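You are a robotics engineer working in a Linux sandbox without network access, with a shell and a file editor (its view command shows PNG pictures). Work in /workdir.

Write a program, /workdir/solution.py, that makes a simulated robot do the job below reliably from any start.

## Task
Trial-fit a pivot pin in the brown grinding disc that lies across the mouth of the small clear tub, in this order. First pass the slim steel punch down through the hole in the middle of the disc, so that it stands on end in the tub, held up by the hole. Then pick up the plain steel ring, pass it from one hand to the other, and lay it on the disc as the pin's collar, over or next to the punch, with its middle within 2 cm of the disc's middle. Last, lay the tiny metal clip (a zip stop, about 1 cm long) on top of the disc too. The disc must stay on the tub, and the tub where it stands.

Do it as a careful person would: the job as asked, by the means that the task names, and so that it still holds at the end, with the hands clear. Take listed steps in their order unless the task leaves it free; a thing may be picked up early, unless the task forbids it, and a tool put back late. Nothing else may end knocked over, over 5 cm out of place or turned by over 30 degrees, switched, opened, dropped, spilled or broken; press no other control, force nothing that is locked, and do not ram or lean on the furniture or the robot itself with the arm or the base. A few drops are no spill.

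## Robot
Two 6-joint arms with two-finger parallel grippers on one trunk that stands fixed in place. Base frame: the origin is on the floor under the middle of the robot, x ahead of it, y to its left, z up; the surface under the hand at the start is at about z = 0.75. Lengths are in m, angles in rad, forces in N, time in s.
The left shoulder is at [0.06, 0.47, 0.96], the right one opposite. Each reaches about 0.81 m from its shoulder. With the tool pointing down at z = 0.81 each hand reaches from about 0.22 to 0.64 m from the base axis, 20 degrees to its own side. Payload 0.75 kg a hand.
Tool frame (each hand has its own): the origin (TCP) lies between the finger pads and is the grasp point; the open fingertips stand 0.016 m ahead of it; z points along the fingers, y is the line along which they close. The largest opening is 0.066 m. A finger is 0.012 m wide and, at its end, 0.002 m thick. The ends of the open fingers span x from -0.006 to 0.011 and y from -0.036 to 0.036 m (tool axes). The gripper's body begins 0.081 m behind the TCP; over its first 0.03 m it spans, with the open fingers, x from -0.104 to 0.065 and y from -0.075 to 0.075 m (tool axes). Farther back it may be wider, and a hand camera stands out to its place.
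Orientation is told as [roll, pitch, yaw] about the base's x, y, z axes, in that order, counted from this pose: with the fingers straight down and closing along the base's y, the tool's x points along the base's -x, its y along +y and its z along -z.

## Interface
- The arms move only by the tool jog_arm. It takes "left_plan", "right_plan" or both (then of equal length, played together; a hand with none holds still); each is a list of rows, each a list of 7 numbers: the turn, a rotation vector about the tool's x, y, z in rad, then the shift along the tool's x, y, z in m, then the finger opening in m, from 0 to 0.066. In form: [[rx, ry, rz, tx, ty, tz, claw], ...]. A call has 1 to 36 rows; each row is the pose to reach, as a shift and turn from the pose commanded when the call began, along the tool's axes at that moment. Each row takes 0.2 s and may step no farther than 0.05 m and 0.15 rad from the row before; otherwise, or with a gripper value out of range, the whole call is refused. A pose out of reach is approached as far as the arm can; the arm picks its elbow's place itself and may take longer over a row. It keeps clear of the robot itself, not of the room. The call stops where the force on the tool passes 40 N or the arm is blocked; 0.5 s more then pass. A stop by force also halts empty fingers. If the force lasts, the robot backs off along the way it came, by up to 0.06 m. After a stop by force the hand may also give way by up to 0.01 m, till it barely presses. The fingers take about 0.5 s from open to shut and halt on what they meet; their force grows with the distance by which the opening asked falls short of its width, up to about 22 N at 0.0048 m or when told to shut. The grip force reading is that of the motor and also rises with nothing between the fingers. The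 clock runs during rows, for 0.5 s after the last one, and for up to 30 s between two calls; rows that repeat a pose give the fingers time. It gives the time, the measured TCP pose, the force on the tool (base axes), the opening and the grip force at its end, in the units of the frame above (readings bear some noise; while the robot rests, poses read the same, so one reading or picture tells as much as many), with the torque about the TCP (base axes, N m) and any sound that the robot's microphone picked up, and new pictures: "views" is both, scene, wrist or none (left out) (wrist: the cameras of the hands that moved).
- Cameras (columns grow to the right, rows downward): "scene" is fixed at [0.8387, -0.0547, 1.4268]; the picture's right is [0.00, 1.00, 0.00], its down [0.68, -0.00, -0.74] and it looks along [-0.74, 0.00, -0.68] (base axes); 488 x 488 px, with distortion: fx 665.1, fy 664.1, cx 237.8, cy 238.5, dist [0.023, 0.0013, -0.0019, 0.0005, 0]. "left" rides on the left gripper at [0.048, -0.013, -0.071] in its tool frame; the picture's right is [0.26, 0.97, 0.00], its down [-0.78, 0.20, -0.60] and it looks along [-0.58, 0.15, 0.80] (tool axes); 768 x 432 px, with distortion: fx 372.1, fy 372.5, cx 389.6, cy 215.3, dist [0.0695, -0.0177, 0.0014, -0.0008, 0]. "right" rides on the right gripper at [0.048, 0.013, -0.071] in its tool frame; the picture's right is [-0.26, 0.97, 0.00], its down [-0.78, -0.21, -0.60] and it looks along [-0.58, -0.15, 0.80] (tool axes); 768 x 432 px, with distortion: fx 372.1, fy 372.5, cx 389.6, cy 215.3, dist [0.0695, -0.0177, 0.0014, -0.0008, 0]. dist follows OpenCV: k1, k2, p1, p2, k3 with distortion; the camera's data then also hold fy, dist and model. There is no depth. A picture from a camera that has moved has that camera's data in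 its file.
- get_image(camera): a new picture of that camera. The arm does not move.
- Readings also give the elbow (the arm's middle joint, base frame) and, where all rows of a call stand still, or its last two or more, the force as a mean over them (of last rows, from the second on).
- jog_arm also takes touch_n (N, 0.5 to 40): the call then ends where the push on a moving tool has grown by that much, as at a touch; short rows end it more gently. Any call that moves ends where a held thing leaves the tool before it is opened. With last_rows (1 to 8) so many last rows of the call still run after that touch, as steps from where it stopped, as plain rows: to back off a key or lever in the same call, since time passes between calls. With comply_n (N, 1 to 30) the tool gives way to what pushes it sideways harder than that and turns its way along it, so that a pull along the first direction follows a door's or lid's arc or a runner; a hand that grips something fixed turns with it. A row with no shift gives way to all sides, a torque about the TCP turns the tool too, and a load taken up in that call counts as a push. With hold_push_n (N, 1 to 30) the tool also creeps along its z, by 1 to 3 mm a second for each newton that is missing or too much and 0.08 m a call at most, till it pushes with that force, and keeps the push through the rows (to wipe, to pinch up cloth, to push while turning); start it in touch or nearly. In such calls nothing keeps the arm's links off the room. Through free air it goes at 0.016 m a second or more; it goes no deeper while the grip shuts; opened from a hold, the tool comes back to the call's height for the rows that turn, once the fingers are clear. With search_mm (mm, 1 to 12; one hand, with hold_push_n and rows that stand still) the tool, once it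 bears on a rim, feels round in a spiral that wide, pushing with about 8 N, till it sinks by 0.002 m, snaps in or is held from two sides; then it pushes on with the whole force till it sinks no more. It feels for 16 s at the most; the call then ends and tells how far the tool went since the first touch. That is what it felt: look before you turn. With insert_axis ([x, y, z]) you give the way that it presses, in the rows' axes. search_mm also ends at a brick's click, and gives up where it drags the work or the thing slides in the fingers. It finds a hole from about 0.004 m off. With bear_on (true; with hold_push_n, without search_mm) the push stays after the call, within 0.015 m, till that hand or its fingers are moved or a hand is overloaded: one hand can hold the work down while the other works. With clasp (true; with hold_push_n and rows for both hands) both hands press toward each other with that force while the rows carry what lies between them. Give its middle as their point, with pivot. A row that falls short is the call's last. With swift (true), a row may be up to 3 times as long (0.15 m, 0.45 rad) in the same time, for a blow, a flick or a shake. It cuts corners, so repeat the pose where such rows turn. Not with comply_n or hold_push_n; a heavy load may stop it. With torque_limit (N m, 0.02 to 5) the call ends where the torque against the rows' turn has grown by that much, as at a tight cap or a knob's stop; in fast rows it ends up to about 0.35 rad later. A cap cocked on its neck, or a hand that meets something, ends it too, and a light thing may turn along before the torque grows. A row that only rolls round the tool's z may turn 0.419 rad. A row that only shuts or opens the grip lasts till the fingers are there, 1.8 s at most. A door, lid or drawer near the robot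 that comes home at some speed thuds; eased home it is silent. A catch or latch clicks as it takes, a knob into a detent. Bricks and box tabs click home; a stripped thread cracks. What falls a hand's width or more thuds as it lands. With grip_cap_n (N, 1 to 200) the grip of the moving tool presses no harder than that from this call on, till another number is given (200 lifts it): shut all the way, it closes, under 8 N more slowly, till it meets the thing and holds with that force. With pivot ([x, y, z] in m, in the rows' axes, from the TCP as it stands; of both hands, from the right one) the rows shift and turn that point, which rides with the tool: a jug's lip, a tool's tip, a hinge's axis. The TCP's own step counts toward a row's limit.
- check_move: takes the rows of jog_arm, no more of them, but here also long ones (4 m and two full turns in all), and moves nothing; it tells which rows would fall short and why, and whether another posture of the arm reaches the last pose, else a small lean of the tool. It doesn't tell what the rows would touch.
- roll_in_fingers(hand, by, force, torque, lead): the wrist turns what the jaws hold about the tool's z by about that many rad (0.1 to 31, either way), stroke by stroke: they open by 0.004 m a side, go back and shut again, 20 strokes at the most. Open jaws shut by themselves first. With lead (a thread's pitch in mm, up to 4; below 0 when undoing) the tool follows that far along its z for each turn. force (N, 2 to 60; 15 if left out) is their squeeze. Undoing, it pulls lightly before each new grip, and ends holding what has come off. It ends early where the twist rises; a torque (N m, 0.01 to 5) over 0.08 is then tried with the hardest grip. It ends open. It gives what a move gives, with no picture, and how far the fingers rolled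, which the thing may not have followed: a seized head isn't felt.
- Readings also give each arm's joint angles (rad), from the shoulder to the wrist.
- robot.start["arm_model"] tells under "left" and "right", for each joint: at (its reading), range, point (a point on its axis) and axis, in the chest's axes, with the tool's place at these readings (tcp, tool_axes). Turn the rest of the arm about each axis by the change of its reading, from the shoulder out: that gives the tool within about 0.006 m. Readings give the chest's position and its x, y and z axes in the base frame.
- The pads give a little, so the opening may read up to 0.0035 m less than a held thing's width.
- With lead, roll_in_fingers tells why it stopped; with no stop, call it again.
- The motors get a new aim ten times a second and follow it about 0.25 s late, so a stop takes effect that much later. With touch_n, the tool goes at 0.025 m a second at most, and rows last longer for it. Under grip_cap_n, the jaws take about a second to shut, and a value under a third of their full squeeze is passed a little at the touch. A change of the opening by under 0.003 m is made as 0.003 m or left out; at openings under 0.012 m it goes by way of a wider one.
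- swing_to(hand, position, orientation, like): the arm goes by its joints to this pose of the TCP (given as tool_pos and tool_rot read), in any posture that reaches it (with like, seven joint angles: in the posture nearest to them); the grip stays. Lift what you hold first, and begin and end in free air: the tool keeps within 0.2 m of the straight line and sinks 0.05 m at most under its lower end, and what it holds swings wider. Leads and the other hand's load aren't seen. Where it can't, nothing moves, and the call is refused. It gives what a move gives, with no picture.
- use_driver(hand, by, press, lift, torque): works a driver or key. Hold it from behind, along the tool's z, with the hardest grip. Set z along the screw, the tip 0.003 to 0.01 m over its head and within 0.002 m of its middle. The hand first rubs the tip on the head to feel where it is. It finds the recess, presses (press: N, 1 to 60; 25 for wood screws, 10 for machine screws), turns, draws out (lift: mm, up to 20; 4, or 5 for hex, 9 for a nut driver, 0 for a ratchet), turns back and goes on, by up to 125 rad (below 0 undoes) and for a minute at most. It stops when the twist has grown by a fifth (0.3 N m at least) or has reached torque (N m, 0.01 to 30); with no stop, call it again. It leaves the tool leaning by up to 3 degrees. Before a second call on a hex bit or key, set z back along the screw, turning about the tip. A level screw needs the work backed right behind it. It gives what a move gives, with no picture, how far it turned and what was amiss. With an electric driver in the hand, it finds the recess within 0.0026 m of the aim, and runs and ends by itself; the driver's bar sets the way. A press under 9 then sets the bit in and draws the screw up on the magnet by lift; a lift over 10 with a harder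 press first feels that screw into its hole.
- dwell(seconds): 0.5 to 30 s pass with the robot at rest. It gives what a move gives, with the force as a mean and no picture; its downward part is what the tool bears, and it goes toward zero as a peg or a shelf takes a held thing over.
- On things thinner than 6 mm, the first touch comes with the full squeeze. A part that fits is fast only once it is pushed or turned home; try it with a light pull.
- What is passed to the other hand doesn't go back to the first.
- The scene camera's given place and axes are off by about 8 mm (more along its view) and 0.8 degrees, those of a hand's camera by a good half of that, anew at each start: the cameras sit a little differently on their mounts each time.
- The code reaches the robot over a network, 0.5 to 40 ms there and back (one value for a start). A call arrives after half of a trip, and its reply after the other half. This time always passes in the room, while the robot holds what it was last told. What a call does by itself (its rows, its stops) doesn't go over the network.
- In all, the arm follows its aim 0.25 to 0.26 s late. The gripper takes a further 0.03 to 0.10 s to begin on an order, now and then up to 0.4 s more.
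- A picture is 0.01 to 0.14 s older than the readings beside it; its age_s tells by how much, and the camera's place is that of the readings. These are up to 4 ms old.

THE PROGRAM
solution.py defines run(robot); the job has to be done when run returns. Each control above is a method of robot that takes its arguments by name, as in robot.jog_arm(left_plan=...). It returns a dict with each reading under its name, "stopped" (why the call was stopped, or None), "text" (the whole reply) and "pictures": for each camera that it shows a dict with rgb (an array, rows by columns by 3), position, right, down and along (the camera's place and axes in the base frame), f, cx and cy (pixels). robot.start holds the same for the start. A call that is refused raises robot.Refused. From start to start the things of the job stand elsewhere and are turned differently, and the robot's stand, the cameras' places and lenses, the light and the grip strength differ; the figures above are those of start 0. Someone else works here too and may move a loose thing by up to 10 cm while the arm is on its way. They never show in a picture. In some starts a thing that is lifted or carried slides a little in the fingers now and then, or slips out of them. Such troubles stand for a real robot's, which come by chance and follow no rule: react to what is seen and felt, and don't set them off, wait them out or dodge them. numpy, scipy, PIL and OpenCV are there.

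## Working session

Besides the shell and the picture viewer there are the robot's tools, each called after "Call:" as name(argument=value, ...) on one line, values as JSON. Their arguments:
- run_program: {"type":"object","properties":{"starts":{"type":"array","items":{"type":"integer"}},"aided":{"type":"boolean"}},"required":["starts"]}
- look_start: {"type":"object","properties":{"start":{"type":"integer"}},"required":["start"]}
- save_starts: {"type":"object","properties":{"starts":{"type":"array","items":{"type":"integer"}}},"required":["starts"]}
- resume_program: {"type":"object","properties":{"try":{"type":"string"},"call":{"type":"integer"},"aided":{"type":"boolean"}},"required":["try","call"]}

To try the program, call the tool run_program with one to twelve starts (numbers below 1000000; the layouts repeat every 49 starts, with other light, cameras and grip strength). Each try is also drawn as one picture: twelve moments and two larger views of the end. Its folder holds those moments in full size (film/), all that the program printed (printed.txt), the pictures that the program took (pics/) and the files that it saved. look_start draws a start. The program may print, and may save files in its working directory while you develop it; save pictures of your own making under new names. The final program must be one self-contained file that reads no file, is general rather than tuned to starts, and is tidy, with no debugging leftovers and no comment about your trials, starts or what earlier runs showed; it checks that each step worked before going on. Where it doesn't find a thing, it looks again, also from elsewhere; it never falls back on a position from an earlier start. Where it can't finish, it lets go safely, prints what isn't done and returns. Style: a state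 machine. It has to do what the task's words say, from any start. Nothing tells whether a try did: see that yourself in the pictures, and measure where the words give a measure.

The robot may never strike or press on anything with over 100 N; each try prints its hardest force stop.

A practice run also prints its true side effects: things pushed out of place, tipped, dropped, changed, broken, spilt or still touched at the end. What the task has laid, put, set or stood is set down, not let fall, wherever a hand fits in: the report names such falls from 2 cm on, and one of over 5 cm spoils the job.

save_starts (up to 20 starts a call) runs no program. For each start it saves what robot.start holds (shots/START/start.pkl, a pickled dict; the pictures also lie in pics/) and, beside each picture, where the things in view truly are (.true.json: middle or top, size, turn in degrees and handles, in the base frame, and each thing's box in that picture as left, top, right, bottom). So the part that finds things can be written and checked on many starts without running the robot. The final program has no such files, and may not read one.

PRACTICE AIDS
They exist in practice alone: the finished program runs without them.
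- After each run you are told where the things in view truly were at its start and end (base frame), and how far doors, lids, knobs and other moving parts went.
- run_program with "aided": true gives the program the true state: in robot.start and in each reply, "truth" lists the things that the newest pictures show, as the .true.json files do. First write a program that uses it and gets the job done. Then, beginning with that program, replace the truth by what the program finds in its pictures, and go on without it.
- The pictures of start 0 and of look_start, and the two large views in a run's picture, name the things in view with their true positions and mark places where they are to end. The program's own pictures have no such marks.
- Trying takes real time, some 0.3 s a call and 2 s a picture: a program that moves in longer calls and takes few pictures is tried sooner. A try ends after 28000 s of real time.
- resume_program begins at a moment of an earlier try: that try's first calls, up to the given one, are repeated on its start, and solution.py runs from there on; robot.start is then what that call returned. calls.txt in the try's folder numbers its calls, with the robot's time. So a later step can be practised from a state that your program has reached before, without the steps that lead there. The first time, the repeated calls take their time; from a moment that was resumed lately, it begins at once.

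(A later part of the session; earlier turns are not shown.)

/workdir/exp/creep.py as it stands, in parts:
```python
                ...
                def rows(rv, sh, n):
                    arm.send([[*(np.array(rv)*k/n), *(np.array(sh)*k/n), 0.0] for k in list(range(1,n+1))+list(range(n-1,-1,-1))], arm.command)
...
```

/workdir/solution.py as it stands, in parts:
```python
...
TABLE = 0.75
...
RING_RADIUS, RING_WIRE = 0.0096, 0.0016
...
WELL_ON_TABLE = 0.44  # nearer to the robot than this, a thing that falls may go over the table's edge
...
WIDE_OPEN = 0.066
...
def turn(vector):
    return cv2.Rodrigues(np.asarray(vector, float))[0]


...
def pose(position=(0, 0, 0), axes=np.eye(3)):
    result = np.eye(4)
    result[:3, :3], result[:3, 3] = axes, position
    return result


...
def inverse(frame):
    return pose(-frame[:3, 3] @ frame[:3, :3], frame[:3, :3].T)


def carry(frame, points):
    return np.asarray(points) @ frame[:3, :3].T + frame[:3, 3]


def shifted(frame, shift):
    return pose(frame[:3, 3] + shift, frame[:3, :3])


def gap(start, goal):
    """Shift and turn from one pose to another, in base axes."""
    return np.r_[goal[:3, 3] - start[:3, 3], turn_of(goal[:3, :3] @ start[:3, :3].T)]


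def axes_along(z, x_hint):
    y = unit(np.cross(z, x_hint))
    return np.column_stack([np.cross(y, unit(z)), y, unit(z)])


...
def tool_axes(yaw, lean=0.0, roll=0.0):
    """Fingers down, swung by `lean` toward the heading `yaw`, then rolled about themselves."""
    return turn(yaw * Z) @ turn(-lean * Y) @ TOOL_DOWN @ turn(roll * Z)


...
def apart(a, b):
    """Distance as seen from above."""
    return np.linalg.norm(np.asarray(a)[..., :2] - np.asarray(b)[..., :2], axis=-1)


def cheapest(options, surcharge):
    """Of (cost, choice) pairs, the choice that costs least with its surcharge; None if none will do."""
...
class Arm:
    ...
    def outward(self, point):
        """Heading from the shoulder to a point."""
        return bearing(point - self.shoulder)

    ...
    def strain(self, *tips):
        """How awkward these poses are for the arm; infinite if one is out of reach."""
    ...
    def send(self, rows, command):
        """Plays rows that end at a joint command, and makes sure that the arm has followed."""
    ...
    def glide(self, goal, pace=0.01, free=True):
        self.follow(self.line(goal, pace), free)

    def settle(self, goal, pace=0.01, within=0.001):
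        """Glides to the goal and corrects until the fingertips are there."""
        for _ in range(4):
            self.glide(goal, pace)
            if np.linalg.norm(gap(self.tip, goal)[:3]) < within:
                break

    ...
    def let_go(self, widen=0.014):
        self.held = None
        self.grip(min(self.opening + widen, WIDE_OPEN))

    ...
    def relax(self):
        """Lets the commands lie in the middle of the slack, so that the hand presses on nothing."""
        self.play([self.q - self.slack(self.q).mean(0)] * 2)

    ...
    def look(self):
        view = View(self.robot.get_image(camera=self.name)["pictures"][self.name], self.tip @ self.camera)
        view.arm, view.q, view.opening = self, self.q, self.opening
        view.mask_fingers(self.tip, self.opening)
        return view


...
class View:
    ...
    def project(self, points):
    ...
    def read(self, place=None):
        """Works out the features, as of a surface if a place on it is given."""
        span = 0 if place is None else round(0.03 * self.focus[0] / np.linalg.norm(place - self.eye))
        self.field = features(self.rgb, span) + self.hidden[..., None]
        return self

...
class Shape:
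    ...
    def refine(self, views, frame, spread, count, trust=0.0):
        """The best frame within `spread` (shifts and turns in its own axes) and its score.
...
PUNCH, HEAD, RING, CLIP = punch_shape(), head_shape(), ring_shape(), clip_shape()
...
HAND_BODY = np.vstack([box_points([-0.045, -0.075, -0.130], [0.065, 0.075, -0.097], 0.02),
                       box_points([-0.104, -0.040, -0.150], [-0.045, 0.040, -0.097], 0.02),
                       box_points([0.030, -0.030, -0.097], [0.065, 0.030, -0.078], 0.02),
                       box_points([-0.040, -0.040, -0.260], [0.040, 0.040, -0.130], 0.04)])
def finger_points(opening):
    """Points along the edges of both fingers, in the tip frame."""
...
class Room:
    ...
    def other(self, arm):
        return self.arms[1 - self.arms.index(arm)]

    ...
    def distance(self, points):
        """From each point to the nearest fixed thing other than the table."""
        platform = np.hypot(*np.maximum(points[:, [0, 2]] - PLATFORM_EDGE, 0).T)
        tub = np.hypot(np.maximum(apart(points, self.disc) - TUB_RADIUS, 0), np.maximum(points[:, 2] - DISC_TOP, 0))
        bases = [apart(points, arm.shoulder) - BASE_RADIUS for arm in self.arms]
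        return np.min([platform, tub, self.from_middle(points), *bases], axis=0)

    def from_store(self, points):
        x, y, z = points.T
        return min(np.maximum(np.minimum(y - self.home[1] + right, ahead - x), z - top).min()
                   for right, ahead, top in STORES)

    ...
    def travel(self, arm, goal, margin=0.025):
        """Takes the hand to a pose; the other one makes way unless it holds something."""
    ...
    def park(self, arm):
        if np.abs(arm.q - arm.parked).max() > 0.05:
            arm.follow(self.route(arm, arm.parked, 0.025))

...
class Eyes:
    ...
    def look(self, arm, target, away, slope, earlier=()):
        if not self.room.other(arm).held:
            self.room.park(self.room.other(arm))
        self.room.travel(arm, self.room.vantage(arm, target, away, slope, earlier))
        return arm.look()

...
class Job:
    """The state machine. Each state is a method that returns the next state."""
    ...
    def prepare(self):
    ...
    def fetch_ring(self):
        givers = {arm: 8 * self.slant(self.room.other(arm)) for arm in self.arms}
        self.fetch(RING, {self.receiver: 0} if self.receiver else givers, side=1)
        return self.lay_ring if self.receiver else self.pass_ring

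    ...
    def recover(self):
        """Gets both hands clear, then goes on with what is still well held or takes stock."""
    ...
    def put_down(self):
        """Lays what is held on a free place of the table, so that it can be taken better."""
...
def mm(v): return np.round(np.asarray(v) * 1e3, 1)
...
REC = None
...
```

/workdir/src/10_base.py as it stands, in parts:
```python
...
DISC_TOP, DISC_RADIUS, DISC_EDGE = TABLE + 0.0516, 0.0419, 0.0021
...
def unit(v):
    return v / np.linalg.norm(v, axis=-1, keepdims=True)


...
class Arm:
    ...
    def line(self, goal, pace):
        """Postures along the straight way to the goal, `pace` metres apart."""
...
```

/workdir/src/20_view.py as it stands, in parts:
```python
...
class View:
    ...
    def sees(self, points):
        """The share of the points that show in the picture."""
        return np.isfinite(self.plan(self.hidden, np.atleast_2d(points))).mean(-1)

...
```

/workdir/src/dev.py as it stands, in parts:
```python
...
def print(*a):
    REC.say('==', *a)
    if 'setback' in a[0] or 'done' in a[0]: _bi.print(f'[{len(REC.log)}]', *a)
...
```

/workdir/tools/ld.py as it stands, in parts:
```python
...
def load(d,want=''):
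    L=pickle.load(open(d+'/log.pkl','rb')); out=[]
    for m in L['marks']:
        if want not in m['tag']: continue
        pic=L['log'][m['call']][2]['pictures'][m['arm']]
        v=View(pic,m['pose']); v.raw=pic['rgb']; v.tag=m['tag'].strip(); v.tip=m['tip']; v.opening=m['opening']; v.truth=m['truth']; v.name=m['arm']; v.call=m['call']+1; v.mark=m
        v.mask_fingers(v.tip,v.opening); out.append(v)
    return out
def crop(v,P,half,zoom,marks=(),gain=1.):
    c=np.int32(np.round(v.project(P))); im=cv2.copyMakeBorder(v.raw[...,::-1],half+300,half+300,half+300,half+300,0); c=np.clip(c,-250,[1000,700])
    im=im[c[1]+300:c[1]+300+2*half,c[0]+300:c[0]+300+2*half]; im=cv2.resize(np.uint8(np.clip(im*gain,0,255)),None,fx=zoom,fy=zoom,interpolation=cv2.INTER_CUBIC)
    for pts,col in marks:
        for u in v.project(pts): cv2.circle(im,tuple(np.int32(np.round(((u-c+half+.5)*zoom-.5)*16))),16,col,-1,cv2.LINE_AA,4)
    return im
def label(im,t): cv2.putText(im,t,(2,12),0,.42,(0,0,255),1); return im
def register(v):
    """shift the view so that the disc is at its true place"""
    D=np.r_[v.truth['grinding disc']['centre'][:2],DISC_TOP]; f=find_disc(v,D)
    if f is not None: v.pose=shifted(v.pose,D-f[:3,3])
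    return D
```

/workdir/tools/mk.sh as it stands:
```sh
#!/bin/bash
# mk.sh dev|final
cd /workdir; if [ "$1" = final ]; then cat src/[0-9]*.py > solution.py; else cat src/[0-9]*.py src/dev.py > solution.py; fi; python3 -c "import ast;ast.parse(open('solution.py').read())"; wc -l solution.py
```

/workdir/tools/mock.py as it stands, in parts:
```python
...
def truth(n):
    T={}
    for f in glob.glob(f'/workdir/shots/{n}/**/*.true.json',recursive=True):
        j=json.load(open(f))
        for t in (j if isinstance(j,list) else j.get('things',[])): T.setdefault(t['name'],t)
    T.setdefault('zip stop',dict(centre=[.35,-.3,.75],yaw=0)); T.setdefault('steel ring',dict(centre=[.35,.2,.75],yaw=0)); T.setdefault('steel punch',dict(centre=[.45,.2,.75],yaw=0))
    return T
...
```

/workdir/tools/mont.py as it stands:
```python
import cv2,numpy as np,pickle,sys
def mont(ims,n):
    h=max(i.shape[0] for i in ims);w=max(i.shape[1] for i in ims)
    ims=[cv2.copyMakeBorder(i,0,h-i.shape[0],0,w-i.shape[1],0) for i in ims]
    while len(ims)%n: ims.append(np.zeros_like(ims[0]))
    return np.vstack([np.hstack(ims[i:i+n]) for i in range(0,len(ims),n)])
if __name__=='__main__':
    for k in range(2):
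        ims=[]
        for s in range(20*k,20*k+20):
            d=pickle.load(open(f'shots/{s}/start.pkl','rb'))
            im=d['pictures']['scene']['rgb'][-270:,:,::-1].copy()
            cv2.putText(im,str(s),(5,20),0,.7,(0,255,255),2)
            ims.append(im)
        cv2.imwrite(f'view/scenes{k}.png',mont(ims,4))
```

```bash
cd /workdir; cat > tools/tiltlog.py <<'EOF'
import pickle,sys,numpy as np
from scipy.spatial.transform import Rotation
L=pickle.load(open(sys.argv[1]+'/log.pkl','rb'))['log']; line=[]
for i,(n,kw,r) in enumerate(L):
    if n!='jog_arm' or isinstance(r,str): continue
    arm='left' if 'left_plan' in kw else 'right'; rows=np.array(kw[arm+'_plan'])
    if len(rows)==36 and rows[0,6]==0 and np.abs(rows[-1,:6]).max()<1e-9:
        t=[x for x in r.get('truth',[]) if x['name']=='steel ring']
        if not t: continue
        t=t[0]; R=Rotation.from_euler('xyz',r[arm+'_tool_rot']).as_matrix()@np.diag([-1,1,-1.])
        rel=(t['yaw']-np.degrees(np.arctan2(R[1,1],R[0,1])))%180
        if r['stopped']: line.append('LOST row %s open %.1f F%.0f d=%s tilt %d'%(r['stopped'].split()[3],r[arm+'_opening']*1e3,r[arm+'_gripper_force'],np.round((np.array(t['centre'])-r[arm+'_tool_pos'])[:2]@R[:2,:2]*1e3),t['tilt']))
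        else: line.append('%.1f/%d/%.0f'%(r[arm+'_opening']*1e3,t['tilt'],rel))
    elif line: print(' '.join(line)); line=[]
EOF
python3 tools/tiltlog.py runs/023_start1; python3 tools/tiltlog.py runs/024_start1;  python3 tools/tiltlog.py runs/024_start3; python3 tools/tiltlog.py runs/022_start12
```

```text
21.4/1/68 21.4/1/68 21.4/1/68 21.1/2/45 21.1/2/45 LOST row 23 open 0.0 F24 d=[-55.  28.] tilt 180
21.1/180/158 LOST row 36 open 0.0 F24 d=[-4. -4.] tilt 0
21.2/1/40 21.2/1/40 21.2/1/40 21.2/1/41 20.9/1/50 20.9/1/50 20.9/1/50
21.1/0/49 21.1/0/50 21.1/0/50 21.1/0/50 21.1/0/50 21.1/1/50 21.1/1/50
22.0/1/44 21.8/1/50 LOST row 36 open 0.0 F5 d=[-4.  2.] tilt 0
0.0/0/64 0.0/0/64 0.0/0/64 0.0/0/64 0.0/0/64 0.0/0/64 0.0/0/64
21.1/1/56 21.1/1/56 21.1/1/56 LOST row 3 open 0.0 F23 d=[-22. -14.] tilt 0
21.2/1/150 21.2/1/150 21.2/0/150 21.1/1/154 21.1/4/156 21.1/4/156 21.1/4/156
LOST row 9 open 0.0 F25 d=[  4. -26.] tilt 180
21.4/180/109 21.4/180/109 21.4/180/109 21.4/180/109 21.4/180/109 21.4/180/109 21.4/180/109
22.0/178/95 22.0/178/94 LOST row 16 open 0.0 F5 d=[-64.  54.] tilt 0
22.1/1/3 22.1/0/3 21.8/1/13 21.8/1/13 21.8/1/13 21.8/0/13 21.8/0/13
LOST row 20 open 0.0 F23 d=[13.  0.] tilt 180
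21.2/178/167 21.2/178/167 20.9/178/160 20.9/178/160 20.9/178/160 20.9/179/160 20.9/178/160
LOST row 22 open 0.0 F25 d=[  5. -12.] tilt 0
21.4/1/0 21.4/1/0 21.4/1/0 21.4/1/1 21.4/1/0 21.4/1/1 21.4/1/0
22.1/1/0 21.8/1/14 21.8/1/14 21.8/2/15 21.8/2/14 LOST row 5 open 0.0 F4 d=[ 3. -7.] tilt 0
22.1/0/36 22.0/1/42 22.0/1/42 21.8/1/48 LOST row 23 open 0.0 F6 d=[12. -8.] tilt 0
21.4/1/35 21.4/1/35 21.4/1/34 21.1/1/52 21.1/1/52 21.1/1/52 21.1/1/52
21.1/1/52 LOST row 26 open 0.0 F25 d=[ -5. -54.] tilt 180
20.9/179/159 LOST row 34 open 0.0 F23 d=[11. 47.] tilt 0
21.4/0/4 21.4/0/4 21.4/0/4 21.4/0/4 21.4/1/4 21.4/1/4 21.4/1/5
21.4/1/12 21.4/1/12 LOST row 5 open 0.0 F13 d=[ 1. 28.] tilt 180
21.8/180/79 21.8/180/79 21.4/173/81 LOST row 18 open 0.0 F26 d=[ 17. -34.] tilt 0
21.2/163/26 LOST row 29 open 0.0 F4 d=[-12.  14.] tilt 0
20.9/4/52 LOST row 18 open 0.0 F26 d=[ 31. -29.] tilt 0
3.1/134/43 3.1/130/45 3.1/130/47 3.1/130/47 3.1/129/47 3.1/129/46 LOST row 9 open 0.0 F11 d=[ 44. -26.] tilt 180
22.1/180/7 22.1/180/7 22.1/180/7 22.1/180/7 22.1/180/7 22.1/180/7 22.1/180/7 22.1/180/7 22.1/179/7 22.1/180/7
6.1/176/130 6.1/173/129 6.1/173/129 6.1/173/130 6.1/172/130 6.1/172/130 6.1/167/129 5.8/166/129 5.8/162/128 5.8/162/128
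22.1/178/84 22.1/178/84 21.8/178/88 21.8/178/88 21.8/178/89 LOST row 27 open 0.0 F2 d=[-30.  -4.] tilt 180
21.1/180/87 21.1/180/87 LOST row 31 open 0.0 F23 d=[  3. -12.] tilt 0
3.7/0/167 3.7/0/168 3.7/0/167 3.7/0/167 3.7/0/168 3.7/0/168 3.7/0/167 3.7/0/167 3.7/0/167 3.7/0/167
```

```bash
cd /workdir
cat > exp/pinch.py <<'EOF'

def meeting2(self, giver, taker):
    room, options = self.room, []
    for x, y, z, yaw, pitch in room.chance.uniform([0.38, -0.2, 0.81, -0.7, 0.35], [0.58, 0.2, 0.9, 0.7, 0.8], (1500, 5)):
        p = np.array([x, y, z]); A = tool_axes(taker.outward(p) + yaw, np.pi / 2 - pitch)
        cost = 10 * (z - .8) + 20 * max(0.13 - apart(p, room.disc), 0) + 15 * max(WELL_ON_TABLE - x, 0)
        for way, roll in itertools.product((1, -1), (1, -1)):
            ring = pose(p, axes_along(-A[:, 0] * np.sign(A[2, 0]), way * A[:, 2]))
            tip = pose(p, A @ turn(roll * np.pi / 2 * Z)) @ pose((-RING_RADIUS + DEPTH) * Z)
            offer = ring @ inverse(giver.hold)
            options.append((cost + np.linalg.norm(gap(giver.tip, offer) * [3, 3, 3, .3, .3, .3]), (offer, inverse(ring) @ tip)))
    def surcharge(choice):
        offer, grip = choice; ring = offer @ giver.hold; tip = ring @ grip
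        tips = [tip, tip @ pose(-0.04 * Z)]
        points = np.vstack([carry(t, np.vstack([HAND_BODY, finger_points(0.03)])) for t in tips + [offer]])
        if min(room.distance(points).min(), points[:, 2].min() - TABLE, room.from_store(points) + 0.02) < 0.02: return np.inf
        return giver.strain(offer) + taker.strain(*tips)
    return cheapest(options, surcharge)
DEPTH = 0.003
def pass2(self):
    giver = self.holder; taker = self.room.other(giver)
    offer, grip = meeting2(self, giver, taker)
    self.room.travel(giver, offer); giver.relax()
    ring, views = giver.tip @ giver.hold, []
    for _ in range(2): views.append(self.eyes.look(taker, ring[:3, 3], 0.15, 0.7, views).read())
    ring, score = RING.refine(views, giver.tip @ giver.hold, [0.007, 0.006, 0.006, 0.05, 0.4, 0], 6000, trust=0.06)
    giver.hold = inverse(giver.tip) @ ring
    taker.grip(0.02)
    self.room.travel(taker, ring @ grip @ pose(-0.05 * Z), 0.012)
    for back, pace in ((0.012, 0.006), (0.0, 0.003)):
        ring = giver.tip @ giver.hold; taker.settle(ring @ grip @ pose(-back * Z), pace)
    giver.look(); taker.relax(); taker.squeeze = 200; taker.grip(0, 6); giver.look()
    taker.held, taker.hold, self.receiver = RING, inverse(taker.tip) @ ring, taker
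    _bi.print('offer', mm(ring[:3, 3]), 'score %.2f' % score, 'open', mm(taker.opening), mm(giver.opening))
    giver.let_go(); giver.glide(giver.tip @ pose(-0.05 * Z), 0.006); giver.grip(WIDE_OPEN)
def experiment(job):
    job.prepare(); crops = []; out = []
    try:
        for _ in range(5):
            try:
                job.receiver = None; job.fetch_ring(); pass2(job); break
            except Setback as e:
                out.append('early ' + str(e)[-90:]); job.recover()
                if job.holder: job.put_down()
        arm = job.holder; t0 = REC.t
        try:
            job.room.park(job.room.other(arm)); arm.glide(shifted(arm.tip, .07 * Z), .008); arm.glide(shifted(arm.tip, [0, -.15, 0]), .01); p0 = None
            for rep in range(25):
                v = arm.look(); c = np.int32(v.project(arm.tip[:3, 3]))
                crops.append(('%d %.1f' % (rep, arm.opening * 1e3), np.uint8(np.clip(v.rgb[max(c[1]-100,0):c[1]+40, c[0]-60:c[0]+60]*200,0,255))))
                k = np.arange(1, 37)[:, None] / 36 * 2 * np.pi
                arm.send((np.sin(k * [2, 3, 1, 3, 2, 4, 0]) * [.1, .12, .3, .04, .02, 0.015, 0]).tolist(), arm.command)
            out.append(f'held {REC.t - t0:.0f} open {mm(arm.opening)}')
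        except Setback as e:
            out.append(f'LOST {REC.t - t0:.0f}' + ('' if 'left the tool' in str(e) else ' ' + str(e)[:90]))
        _bi.print(' '.join(out))
    finally: _pickle.dump(crops, open('crops.pkl', 'wb'))
Job.run = experiment
EOF
tools/mk.sh dev; cat exp/pinch.py >> solution.py
cat > tools/crops.py <<'EOF'
import pickle,sys,cv2,numpy as np
ims=[]
for d in sys.argv[1:]:
    for t,im in pickle.load(open(d+'/crops.pkl','rb'))[::2]:
        im=cv2.resize(np.ascontiguousarray(im[...,::-1]),(150,175),interpolation=cv2.INTER_CUBIC); cv2.putText(im,t,(2,12),0,.4,(0,0,255),1); ims.append(im)
while len(ims)%7: ims.append(ims[0]*0)
cv2.imwrite('view/m.png',np.vstack([np.hstack(ims[i:i+7]) for i in range(0,len(ims),7)]))
EOF
```

```text
1716 solution.py
```

Call:
run_program(starts=[1,3], aided=true)

```text
start 1: the program ran to its end; ended at 237 s after 87 calls; force stops 0; side effects: steel ring was dropped, not set down; picture: runs/025_start1/film.png
truly, at the start (base frame, m): steel punch middle [0.384, 0.03, 0.754], turned -131.0 degrees; small lidded tub middle [0.366, -0.11, 0.774], turned -90.0 degrees; steel ring middle [0.473, 0.102, 0.752], turned 119.0 degrees; grinding disc middle [0.366, -0.11, 0.8], turned -90.0 degrees; zip stop middle [0.464, -0.238, 0.751], turned 156.0 degrees; lid middle [0.436, -0.53, 0.847], turned -90.0 degrees; left lid clip middle [0.596, -0.388, 0.798], turned to -0.0 degrees (shut 0.0, open 100.0); parts jar middle [0.436, -0.53, 0.797], turned -90.0 degrees; lid middle [0.286, -0.52, 0.758], turned -90.0 degrees; lid middle [0.596, -0.475, 0.809], turned -90.0 degrees
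truly, at the end (base frame, m): steel punch middle [0.384, 0.03, 0.754], turned -131.0 degrees; small lidded tub middle [0.366, -0.11, 0.774], turned -90.0 degrees; steel ring middle [0.415, 0.004, 0.752], turned -82.0 degrees; grinding disc middle [0.366, -0.11, 0.8], turned -90.0 degrees; zip stop middle [0.464, -0.238, 0.751], turned 156.0 degrees; open gusset bag middle [0.74, -0.16, 0.778]; steel weighing dish middle [0.856, 0.0, 0.767], turned -90.0 degrees
truly, parts that move: left lid clip turns from 0 (shut) to 100 (open) degrees: -0 at the start, -0 to -0 on the way, -0 at the end; right lid clip turns from 0 (shut) to 100 (open) degrees: -0 at the start, -0 to -0 on the way, -0 at the end
offer [444.3 126.2 813.4] score 0.32 open 3.1 21.8
LOST 22
calls 87 looks 25 time 237.1 cpu 13

start 3: the program ran to its end; ended at 415 s after 128 calls; force stops 0; side effects: none; picture: runs/025_start3/film.png
truly, at the start (base frame, m): steel punch middle [0.423, 0.138, 0.754], turned -73.0 degrees; small lidded tub middle [0.374, -0.06, 0.774], turned -90.0 degrees; steel ring middle [0.505, 0.193, 0.752], turned -34.0 degrees; grinding disc middle [0.374, -0.06, 0.8], turned -90.0 degrees; zip stop middle [0.513, -0.294, 0.751], turned -63.0 degrees; left lid clip middle [0.604, -0.338, 0.798], turned to -0.0 degrees (shut 0.0, open 100.0); lid middle [0.444, -0.48, 0.847], turned -90.0 degrees; lid middle [0.294, -0.47, 0.758], turned -90.0 degrees; parts jar middle [0.444, -0.48, 0.797], turned -90.0 degrees; lid middle [0.604, -0.425, 0.809], turned -90.0 degrees
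truly, at the end (base frame, m): steel punch middle [0.424, 0.139, 0.754], turned -73.0 degrees; small lidded tub middle [0.374, -0.06, 0.774], turned -90.0 degrees; steel ring middle [0.419, 0.124, 0.756], turned -50.0 degrees; grinding disc middle [0.374, -0.06, 0.8], turned -90.0 degrees; open gusset bag middle [0.74, -0.11, 0.778]; left lid clip middle [0.604, -0.338, 0.798], turned to -0.0 degrees (shut 0.0, open 100.0); open gusset bag middle [0.74, -0.22, 0.778]
truly, parts that move: left lid clip turns from 0 (shut) to 100 (open) degrees: -0 at the start, -0 to -0 on the way, -0 at the end; right lid clip turns from 0 (shut) to 100 (open) degrees: -0 at the start, -0 to -0 on the way, -0 at the end
offer [428.5 125.8 823.3] score 0.24 open 0.0 22.1
held 212 open 0.0
calls 128 looks 48 time 415.2 cpu 14
```

```bash
cd /workdir; cat > /tmp/v.py <<'EOF'
exec(open('/workdir/tools/ld.py').read())
ims=[]
for d in ('runs/025_start1','runs/025_start3'):
    V=load(d); V=[v for v in V if 'pass2' in v.tag or v.tag=='experiment' or v.tag=='step' or 'experiment' in v.tag]
    V=[v for v in load(d) if v.tag.endswith('pass2')]+[v for v in load(d) if v.tag.endswith('experiment')][:2]
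    R=None
    for v in V[:6]:
        P=np.array(V[0].truth['steel ring']['centre']) if v is V[0] or v is V[1] else v.tip[:3,3]
        ims.append(label(cv2.resize(crop(v,P,90,2),(300,300)),'%s %d %s'%(v.name,v.call,v.tag[-8:])))
while len(ims)%4: ims.append(ims[0]*0)
cv2.imwrite('view/m.png',np.vstack([np.hstack(ims[i:i+4]) for i in range(0,len(ims),4)]))
EOF
python3 /tmp/v.py; tail -12 runs/025_start1/trace.txt | cut -c1-170; tail -12 runs/025_start3/trace.txt | cut -c1-170
```

```text
 53   153   fetch ring 0.76 at [469.1 105.5 751.6] moved [ 0.9 -2.7  0. ] [0. 0. 0.] err [-3.9  3.5 -0.4]
 57   159   settle left [-0.6 -0.6  0.1] [-0.1 -0.1 -0.2] q [ 0.72  0.9   1.1   0.05  1.1  -2.08]
 58   162   lower left [-0.3  0.9  3.6] [0.1 0.1 0.2] [-16.1, 13.7, 9.1]
 60   165   shut left 21.8 tip [469.9 104.8 753.9] drift [ 0.7 -1.7  0.3]
 61   169   in hand ring [-1.1  0.9  2.2] believed [-0.6  0.   2.3] open 21.8
 67   190   pass2 ring 0.32 at [444.4 126.1 812.9] moved [-0.6  1.5 -1.5] [0.8 5.1 0. ] err [-5.6  4.1  0.9]
 71   202   settle right [-0.5  0.4 -0.1] [ 0.1  0.  -0. ] q [0.88 0.95 1.02 0.72 0.53 0.42]
 75   207   settle right [0.3 0.6 1.5] [ 0.3 -0.1 -0.1] q [0.89 0.99 0.95 0.7  0.54 0.45]
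 78   210   shut right 3.1 tip [443.9 121.7 819.1] drift [0.5 0.1 0.2]
 80   211   in hand ring [-3.  -1.7  7.6] believed [ 0.5 -1.1  7.1] open 3.1
 87   237 TRUTH steel ring [0.451, -0.027, 0.885] -> [0.415, 0.004, 0.753] -82.0 176
 87   237   in hand ring [ 40.7 -79.7 116.6] believed [ 0.5 -1.1  7.1] open 0.0
 77   214   in hand ring [ -6.4 119.7  77.3] believed [0.4 0.7 7.1] open 0.0
 78   218   in hand ring [-142.2   82.3  127.3] believed [0.4 0.7 7.1] open 0.0
 80   226   in hand ring [-138.    94.9  133.2] believed [0.4 0.7 7.1] open 0.0
 82   233   in hand ring [-137.7   91.8  134.8] believed [0.4 0.7 7.1] open 0.0
 84   241   in hand ring [-137.1   95.7  133.8] believed [0.4 0.7 7.1] open 0.0
 86   249   in hand ring [-139.9   96.1  132.7] believed [0.4 0.7 7.1] open 0.0
 88   257   in hand ring [-136.7   94.2  133.7] believed [0.4 0.7 7.1] open 0.0
 92   273   in hand ring [-139.3   91.1  132.7] believed [0.4 0.7 7.1] open 0.0
 94   281   in hand ring [-137.2   93.4  133.6] believed [0.4 0.7 7.1] open 0.0
 96   289   in hand ring [-139.    92.   133.5] believed [0.4 0.7 7.1] open 0.0
 98   297   in hand ring [-137.5   94.8  132.8] believed [0.4 0.7 7.1] open 0.0
120   384   in hand ring [-137.9   92.8  133.6] believed [0.4 0.7 7.1] open 0.0
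```

View /workdir/view/m.png

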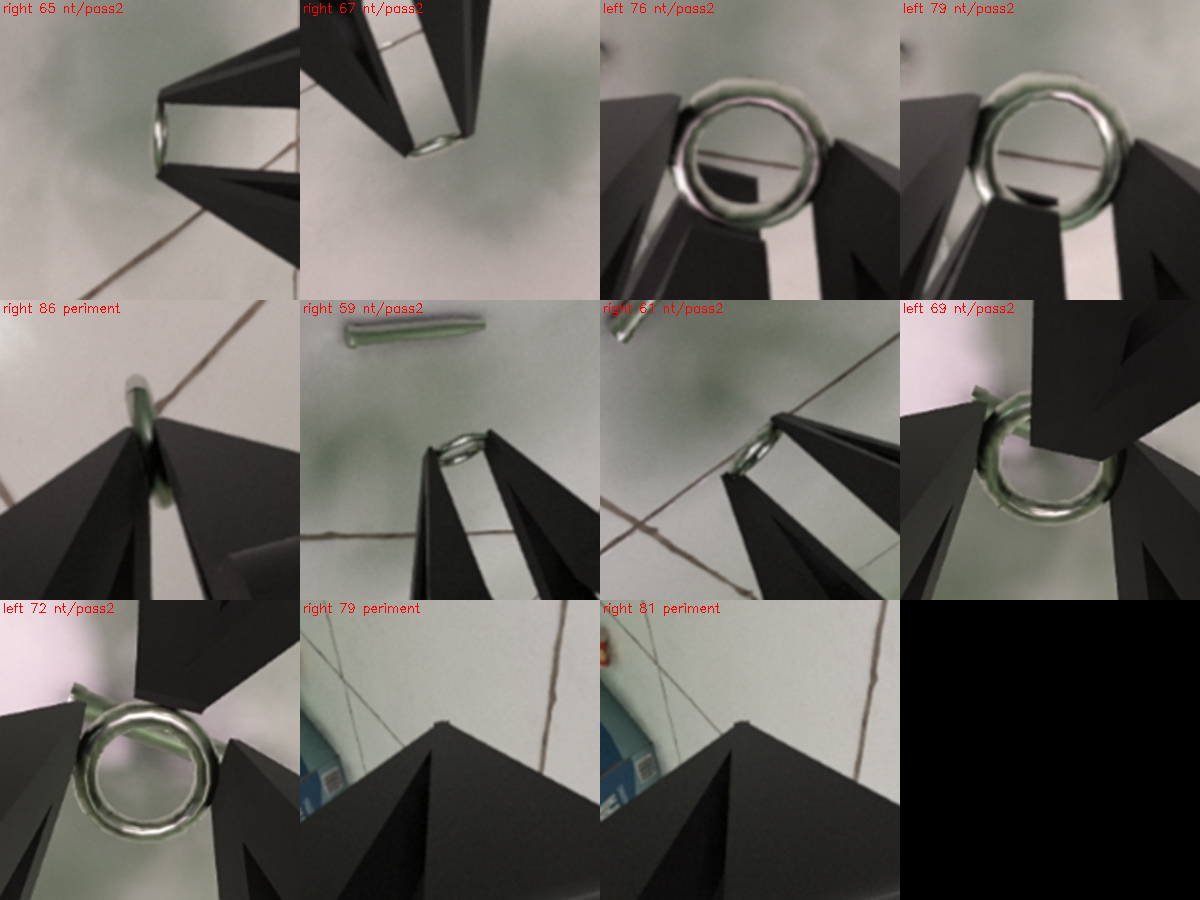

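```bash
cd /workdir; sed -i 's/^DEPTH = 0.003/DEPTH = 0.009/; s/for rep in range(25)/for rep in range(20)/' exp/pinch.py; tools/mk.sh dev; cat exp/pinch.py >> solution.py; sed -i 's/\[::2\]//; s/(150,175)/(120,140)/; s/%7/%10/; s/i+7/i+10/; s/len(ims),7/len(ims),10/' tools/crops.py
```

```text
1716 solution.py
```

Call:
run_program(starts=[1,3], aided=true)

```text
start 1: the program ran to its end; ended at 393 s after 124 calls; force stops 0; side effects: steel ring is still touched; picture: runs/026_start1/film.png
truly, at the start (base frame, m): steel punch middle [0.384, 0.03, 0.754], turned -131.0 degrees; small lidded tub middle [0.366, -0.11, 0.774], turned -90.0 degrees; steel ring middle [0.473, 0.102, 0.752], turned 119.0 degrees; grinding disc middle [0.366, -0.11, 0.8], turned -90.0 degrees; zip stop middle [0.464, -0.238, 0.751], turned 156.0 degrees; lid middle [0.436, -0.53, 0.847], turned -90.0 degrees; left lid clip middle [0.596, -0.388, 0.798], turned to -0.0 degrees (shut 0.0, open 100.0); parts jar middle [0.436, -0.53, 0.797], turned -90.0 degrees; lid middle [0.286, -0.52, 0.758], turned -90.0 degrees; lid middle [0.596, -0.475, 0.809], turned -90.0 degrees
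truly, at the end (base frame, m): steel punch middle [0.384, 0.03, 0.754], turned -131.0 degrees; small lidded tub middle [0.366, -0.11, 0.774], turned -90.0 degrees; steel ring middle [0.471, -0.142, 0.888], turned 179.0 degrees; grinding disc middle [0.366, -0.11, 0.8], turned -90.0 degrees; zip stop middle [0.464, -0.238, 0.751], turned 156.0 degrees; left lid clip middle [0.596, -0.388, 0.798], turned to -0.0 degrees (shut 0.0, open 100.0); open gusset bag middle [0.74, -0.16, 0.778]; lid middle [0.596, -0.475, 0.809], turned -90.0 degrees; clip-lid box middle [0.596, -0.475, 0.78], turned -90.0 degrees; yellow sorting tray middle [0.851, -0.191, 0.763], turned -90.0 degrees
truly, parts that move: left lid clip turns from 0 (shut) to 100 (open) degrees: -0 at the start, -0 to -0 on the way, -0 at the end; right lid clip turns from 0 (shut) to 100 (open) degrees: -0 at the start, -0 to -0 on the way, -0 at the end
offer [467.2  12.8 817.1] score 0.28 open 3.8 22.0
held 171 open 3.8
calls 124 looks 44 time 392.8 cpu 14

start 3: the program ran to its end; ended at 373 s after 116 calls; force stops 0; side effects: steel ring is still touched; picture: runs/026_start3/film.png
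truly, at the start (base frame, m): steel punch middle [0.423, 0.138, 0.754], turned -73.0 degrees; small lidded tub middle [0.374, -0.06, 0.774], turned -90.0 degrees; steel ring middle [0.505, 0.193, 0.752], turned -34.0 degrees; grinding disc middle [0.374, -0.06, 0.8], turned -90.0 degrees; zip stop middle [0.513, -0.294, 0.751], turned -63.0 degrees; left lid clip middle [0.604, -0.338, 0.798], turned to -0.0 degrees (shut 0.0, open 100.0); lid middle [0.444, -0.48, 0.847], turned -90.0 degrees; lid middle [0.294, -0.47, 0.758], turned -90.0 degrees; parts jar middle [0.444, -0.48, 0.797], turned -90.0 degrees; lid middle [0.604, -0.425, 0.809], turned -90.0 degrees
truly, at the end (base frame, m): steel punch middle [0.423, 0.138, 0.754], turned -73.0 degrees; small lidded tub middle [0.374, -0.06, 0.774], turned -90.0 degrees; steel ring middle [0.456, -0.091, 0.9], turned 18.0 degrees; grinding disc middle [0.374, -0.06, 0.8], turned -90.0 degrees; left lid clip middle [0.604, -0.338, 0.798], turned to -0.0 degrees (shut 0.0, open 100.0); open gusset bag middle [0.74, -0.11, 0.778]; open gusset bag middle [0.74, -0.22, 0.778]; lid middle [0.604, -0.425, 0.809], turned -90.0 degrees; lid middle [0.444, -0.48, 0.847], turned -90.0 degrees; parts jar middle [0.444, -0.48, 0.797], turned -90.0 degrees; yellow sorting tray middle [0.859, -0.141, 0.763], turned -90.0 degrees; lid middle [0.294, -0.47, 0.758], turned -90.0 degrees; flour scoop middle [0.744, -0.41, 0.771], turned -90.0 degrees
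truly, parts that move: left lid clip turns from 0 (shut) to 100 (open) degrees: -0 at the start, -0 to -0 on the way, -0 at the end; right lid clip turns from 0 (shut) to 100 (open) degrees: -0 at the start, -0 to -0 on the way, -0 at the end
offer [456.5  68.2 829.7] score 0.34 open 2.8 21.4
held 170 open 2.1
calls 116 looks 43 time 373.2 cpu 14
```

```bash
cd /workdir; python3 tools/crops.py runs/026_start1 runs/026_start3
```

```text
(no output)
```

View /workdir/view/m.png

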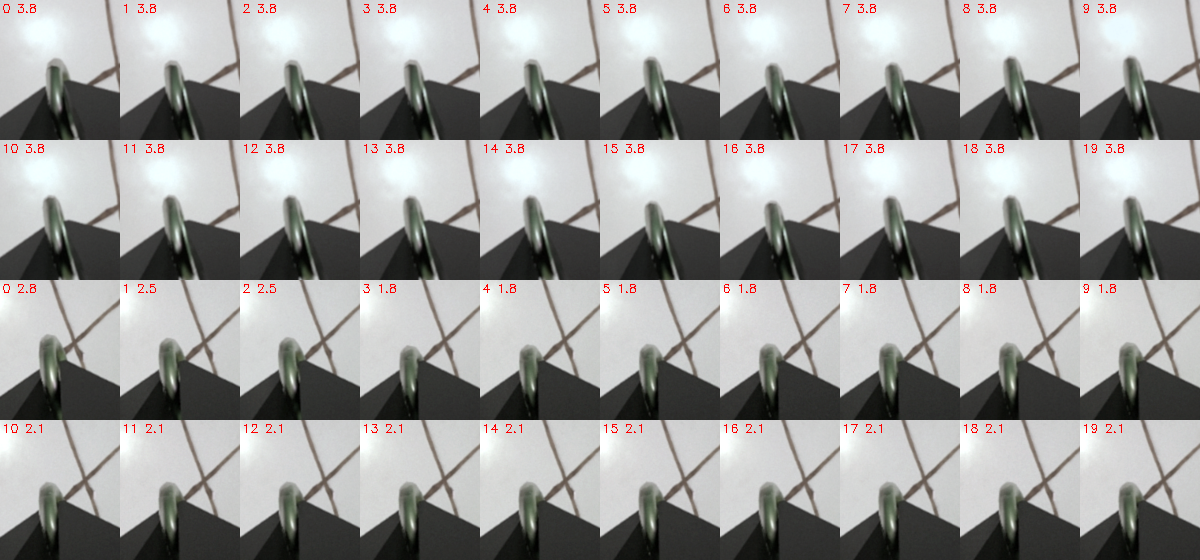

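```bash
cd /workdir
cat > /tmp/v.py <<'EOF'
exec(open('/workdir/tools/ld.py').read())
ims=[]
for d,c0,P in (('runs/016_start2',110,[.465,-.096,.752]),('runs/016_start8',101,[.464,-.097,.752])):
    V=[v for v in load(d) if v.call>c0]; P=np.array(P); D=np.r_[V[0].truth['grinding disc']['centre'][:2],DISC_TOP]
    V=[v for v in V if v.sees(P)>0 and np.linalg.norm(v.eye-P)<.3]
    V.sort(key=lambda v:-unit(v.eye-P)@unit(unit((P-D)*[1,1,0])+.6*Z))
    for v in V[:3]:
        register(v); k=np.linalg.norm(v.eye-P); h=int(372*.075/k)
        ims.append(label(cv2.resize(crop(v,(P+D)/2,h,3,[([P],(0,0,255))]),(400,400)),'%s %d %s'%(v.name,v.call,v.tag[-18:])))
cv2.imwrite('view/m.png',np.vstack([np.hstack(ims[i:i+3]) for i in range(0,len(ims),3)]))
EOF
python3 /tmp/v.py; python3 - <<'EOF'
import json,glob
t=json.load(open(glob.glob('/workdir/shots/2/pics/*scene*.true.json')[0]))
for x in (t if isinstance(t,list) else t['things']):
    if 'tub' in x['name'] or 'ring' in x['name']: print(x)
EOF
```

```text
{'name': 'small lidded tub', 'centre': [0.499, -0.06, 0.774], 'size': [0.092, 0.092, 0.048], 'yaw': -90.0, 'tilt': 0, 'foot_top_z': [0.75, 0.798], 'box': [128, 259, 201, 322]}
{'name': 'steel ring', 'centre': [0.598, 0.246, 0.752], 'size': [0.025, 0.025, 0.006], 'yaw': -72.0, 'tilt': 0, 'foot_top_z': [0.749, 0.755], 'box': [341, 411, 359, 427]}
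```

View /workdir/view/m.png

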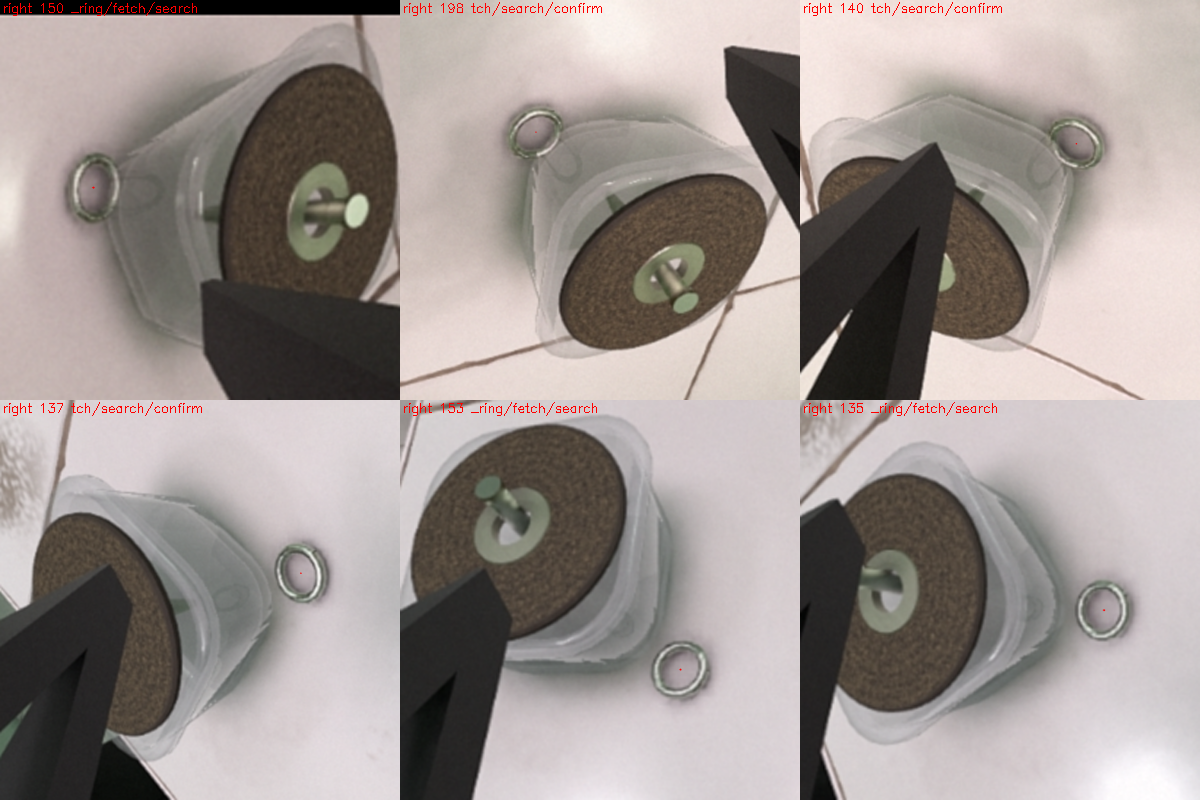

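```bash
cd /workdir; cat tools/sub.py; sed -n 1,200p tools/mock.py
```

```text
def sub(p,*pairs):
    p='/workdir/'+p; s=open(p).read()
    for a,b in pairs:
        assert s.count(a)==1,(p,a,s.count(a))
        s=s.replace(a,b)
    open(p,'w').write(s)
"""Kinematic dry run of the planners, perception stubbed. usage: mock.py starts..."""
exec(open('/workdir/tools/ld.py').read())
import json,glob,traceback
def truth(n):
    T={}
    for f in glob.glob(f'/workdir/shots/{n}/**/*.true.json',recursive=True):
        j=json.load(open(f))
        for t in (j if isinstance(j,list) else j.get('things',[])): T.setdefault(t['name'],t)
    T.setdefault('zip stop',dict(centre=[.35,-.3,.75],yaw=0)); T.setdefault('steel ring',dict(centre=[.35,.2,.75],yaw=0)); T.setdefault('steel punch',dict(centre=[.45,.2,.75],yaw=0))
    return T
class Mock:
    class Refused(Exception): pass
    def __init__(s,n,jitter):
        s.start=pickle.load(open(f'/workdir/shots/{n}/start.pkl','rb')); s.r={k:v for k,v in s.start.items()}; s.time=0; s.calls=0; s.looks=0
        T=truth(n); s.disc=np.r_[T['grinding disc']['centre'][:2],DISC_TOP]
        s.things={sh:pose(np.r_[T[nm]['centre'][:2],TABLE+sh.height],turn(np.radians(T[nm]['yaw']+180)*Z)) for sh,nm in((PUNCH,'steel punch'),(RING,'steel ring'),(CLIP,'zip stop'))}
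        rng=np.random.default_rng(n+1000*jitter)
        if jitter:
            for sh in s.things:
                while 1:
                    f=shifted(s.things[sh],rng.uniform(.03,.1)*heading(rng.uniform(0,6.3))); f[:3,:3]=turn(rng.uniform(0,6.3)*Z)
                    if apart(f[:3,3],s.disc)>(.1 if sh is PUNCH else .075) and f[0,3]>.26 and f[1,3]>s.disc[1]-.3 and min(apart(f[:3,3],[.06,y]) for y in(.47,-.47))<.7: break
                s.things[sh]=f
        s.on=set(); s.minlee=1
    def put(s,arm,q):
        e=arm.motor.end(q); s.r[arm.name+'_joint angles']=np.insert(q,2,0); s.r[arm.name+'_tool_pos']=e[:3,3]; s.r[arm.name+'_tool_rot']=Rotation.from_matrix(e[:3,:3]@TOOL_DOWN).as_euler('xyz')
    def swing_to(s,hand,position,orientation,like):
        s.put(s.job.arms[hand=='right'],np.delete(like,2)); return dict(s.r,stopped=None)
    def jog_arm(s,**k):
        k.pop('grip_cap_n',0); (n,rows),=k.items(); arm=s.job.arms[n=='right_plan']; s.time+=.5+.2*len(rows); s.calls+=1
        assert len(rows)<=36
        p=np.zeros(6)
        for r in rows:
            assert np.linalg.norm(np.array(r[3:6])-p[3:])<.05 and np.linalg.norm(turn_of(turn(r[:3])@turn(p[:3]).T))<.15,(r,p); p=np.array(r[:6])
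        c=sys._getframe(1).f_locals['command']; sl=arm.slack(arm.q); q=arm.q; q=np.clip(q,c+sl[0],c+sl[1]); sl=arm.slack(q); q=np.clip(q,c+sl[0],c+sl[1]); arm.slack_bias*=0
        s.put(arm,q); w=rows[-1][6]
        if w==0: w={PUNCH:.0068,RING:.0212,CLIP:.004}[s.cur]
        s.r[arm.name+'_opening']=w
        return dict(s.r,stopped=None,text='')
    def get_image(s,camera): s.looks+=1; return dict(s.r,stopped=None)
def install(M):
    Shape.refine=lambda self,views,frame,*a,**k:(frame,1.)
    View.read=lambda self,*a:self
    Shape.candidates=lambda self,view,middle,half,count:[(f,1.) for sh,f in M.things.items() if sh is self and apart(f[:3,3],middle)<half*1.1+.01 and view.sees(f[:3,3])>0]
    globals()['find_fingers']=lambda views:views[-1].arm.camera
    globals()['find_disc']=lambda view,near,tilt=0:pose(M.disc)
    Eyes.disc_from_afar=lambda self:M.disc.copy()
    Eyes.punch_head=lambda self,views:np.array([.003,.003,.0165]) if PUNCH in M.on else None
    Eyes.on_disc=lambda self,sh,views:pose(M.disc) if sh in M.on else None
_fetch,_release,_best=Job.fetch,Job.release,Job.best_grasp
def fetch(self,shape,arms,side):
    self.robot.cur=shape
    if os.environ.get('REV') and shape is RING and len(arms)==2: arms={self.arms[0]:30,self.arms[1]:0}
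    _fetch(self,shape,arms,side)
def release(self,*a):
    M=self.robot; arm=self.holder; f=arm.tip@arm.hold
    if apart(f[:3,3],M.disc)<.04: M.on.add(arm.held)
    else: M.things[arm.held]=pose(np.r_[f[:2,3],TABLE+arm.held.height],turn(bearing(f[:3,0])*Z))
    M.out.append(f'{arm.name[0]}:{arm.strain(arm.tip):.1f}'); _release(self,*a)
def best(self,shape,frame,arms):
    arm,tip,o=_best(self,shape,frame,arms); self.robot.out.append(f'[{shape.name} {arm.name[0]} lean {np.degrees(np.arccos(-tip[2,2])):.0f} s{arm.strain(tip):.1f} c{self.room.crowding(tip,o):.1f}]'); return arm,tip,o
_meet=Job.meeting
def meet(self,g,t):
    o,gr=_meet(self,g,t); self.robot.out.append(f'meet {np.int32(100*(o@g.hold)[:3,3])} s{g.strain(o)+t.strain(o@g.hold@gr):.1f}'); return o,gr
Job.meeting=meet
Job.fetch,Job.release,Job.best_grasp=fetch,release,best
import builtins
for a in sys.argv[1:]:
    n,j=(list(map(int,a.split(':')))+[0])[:2]; M=Mock(n,j); install(M); M.out=[]; t0=time.time()
    def print(*a):
        if 'setback' in a[0] or 'done' in a[0] or 'put' in a[0]: M.out.append(' '.join(map(str,a)))
    try: M.job=Job(M); M.job.run()
    except Exception: traceback.print_exc()
    builtins.print(a,' '.join(M.out)[:330],f'| t {M.time:.0f} calls {M.calls} looks {M.looks} cpu {time.time()-t0:.0f}',flush=True)
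```

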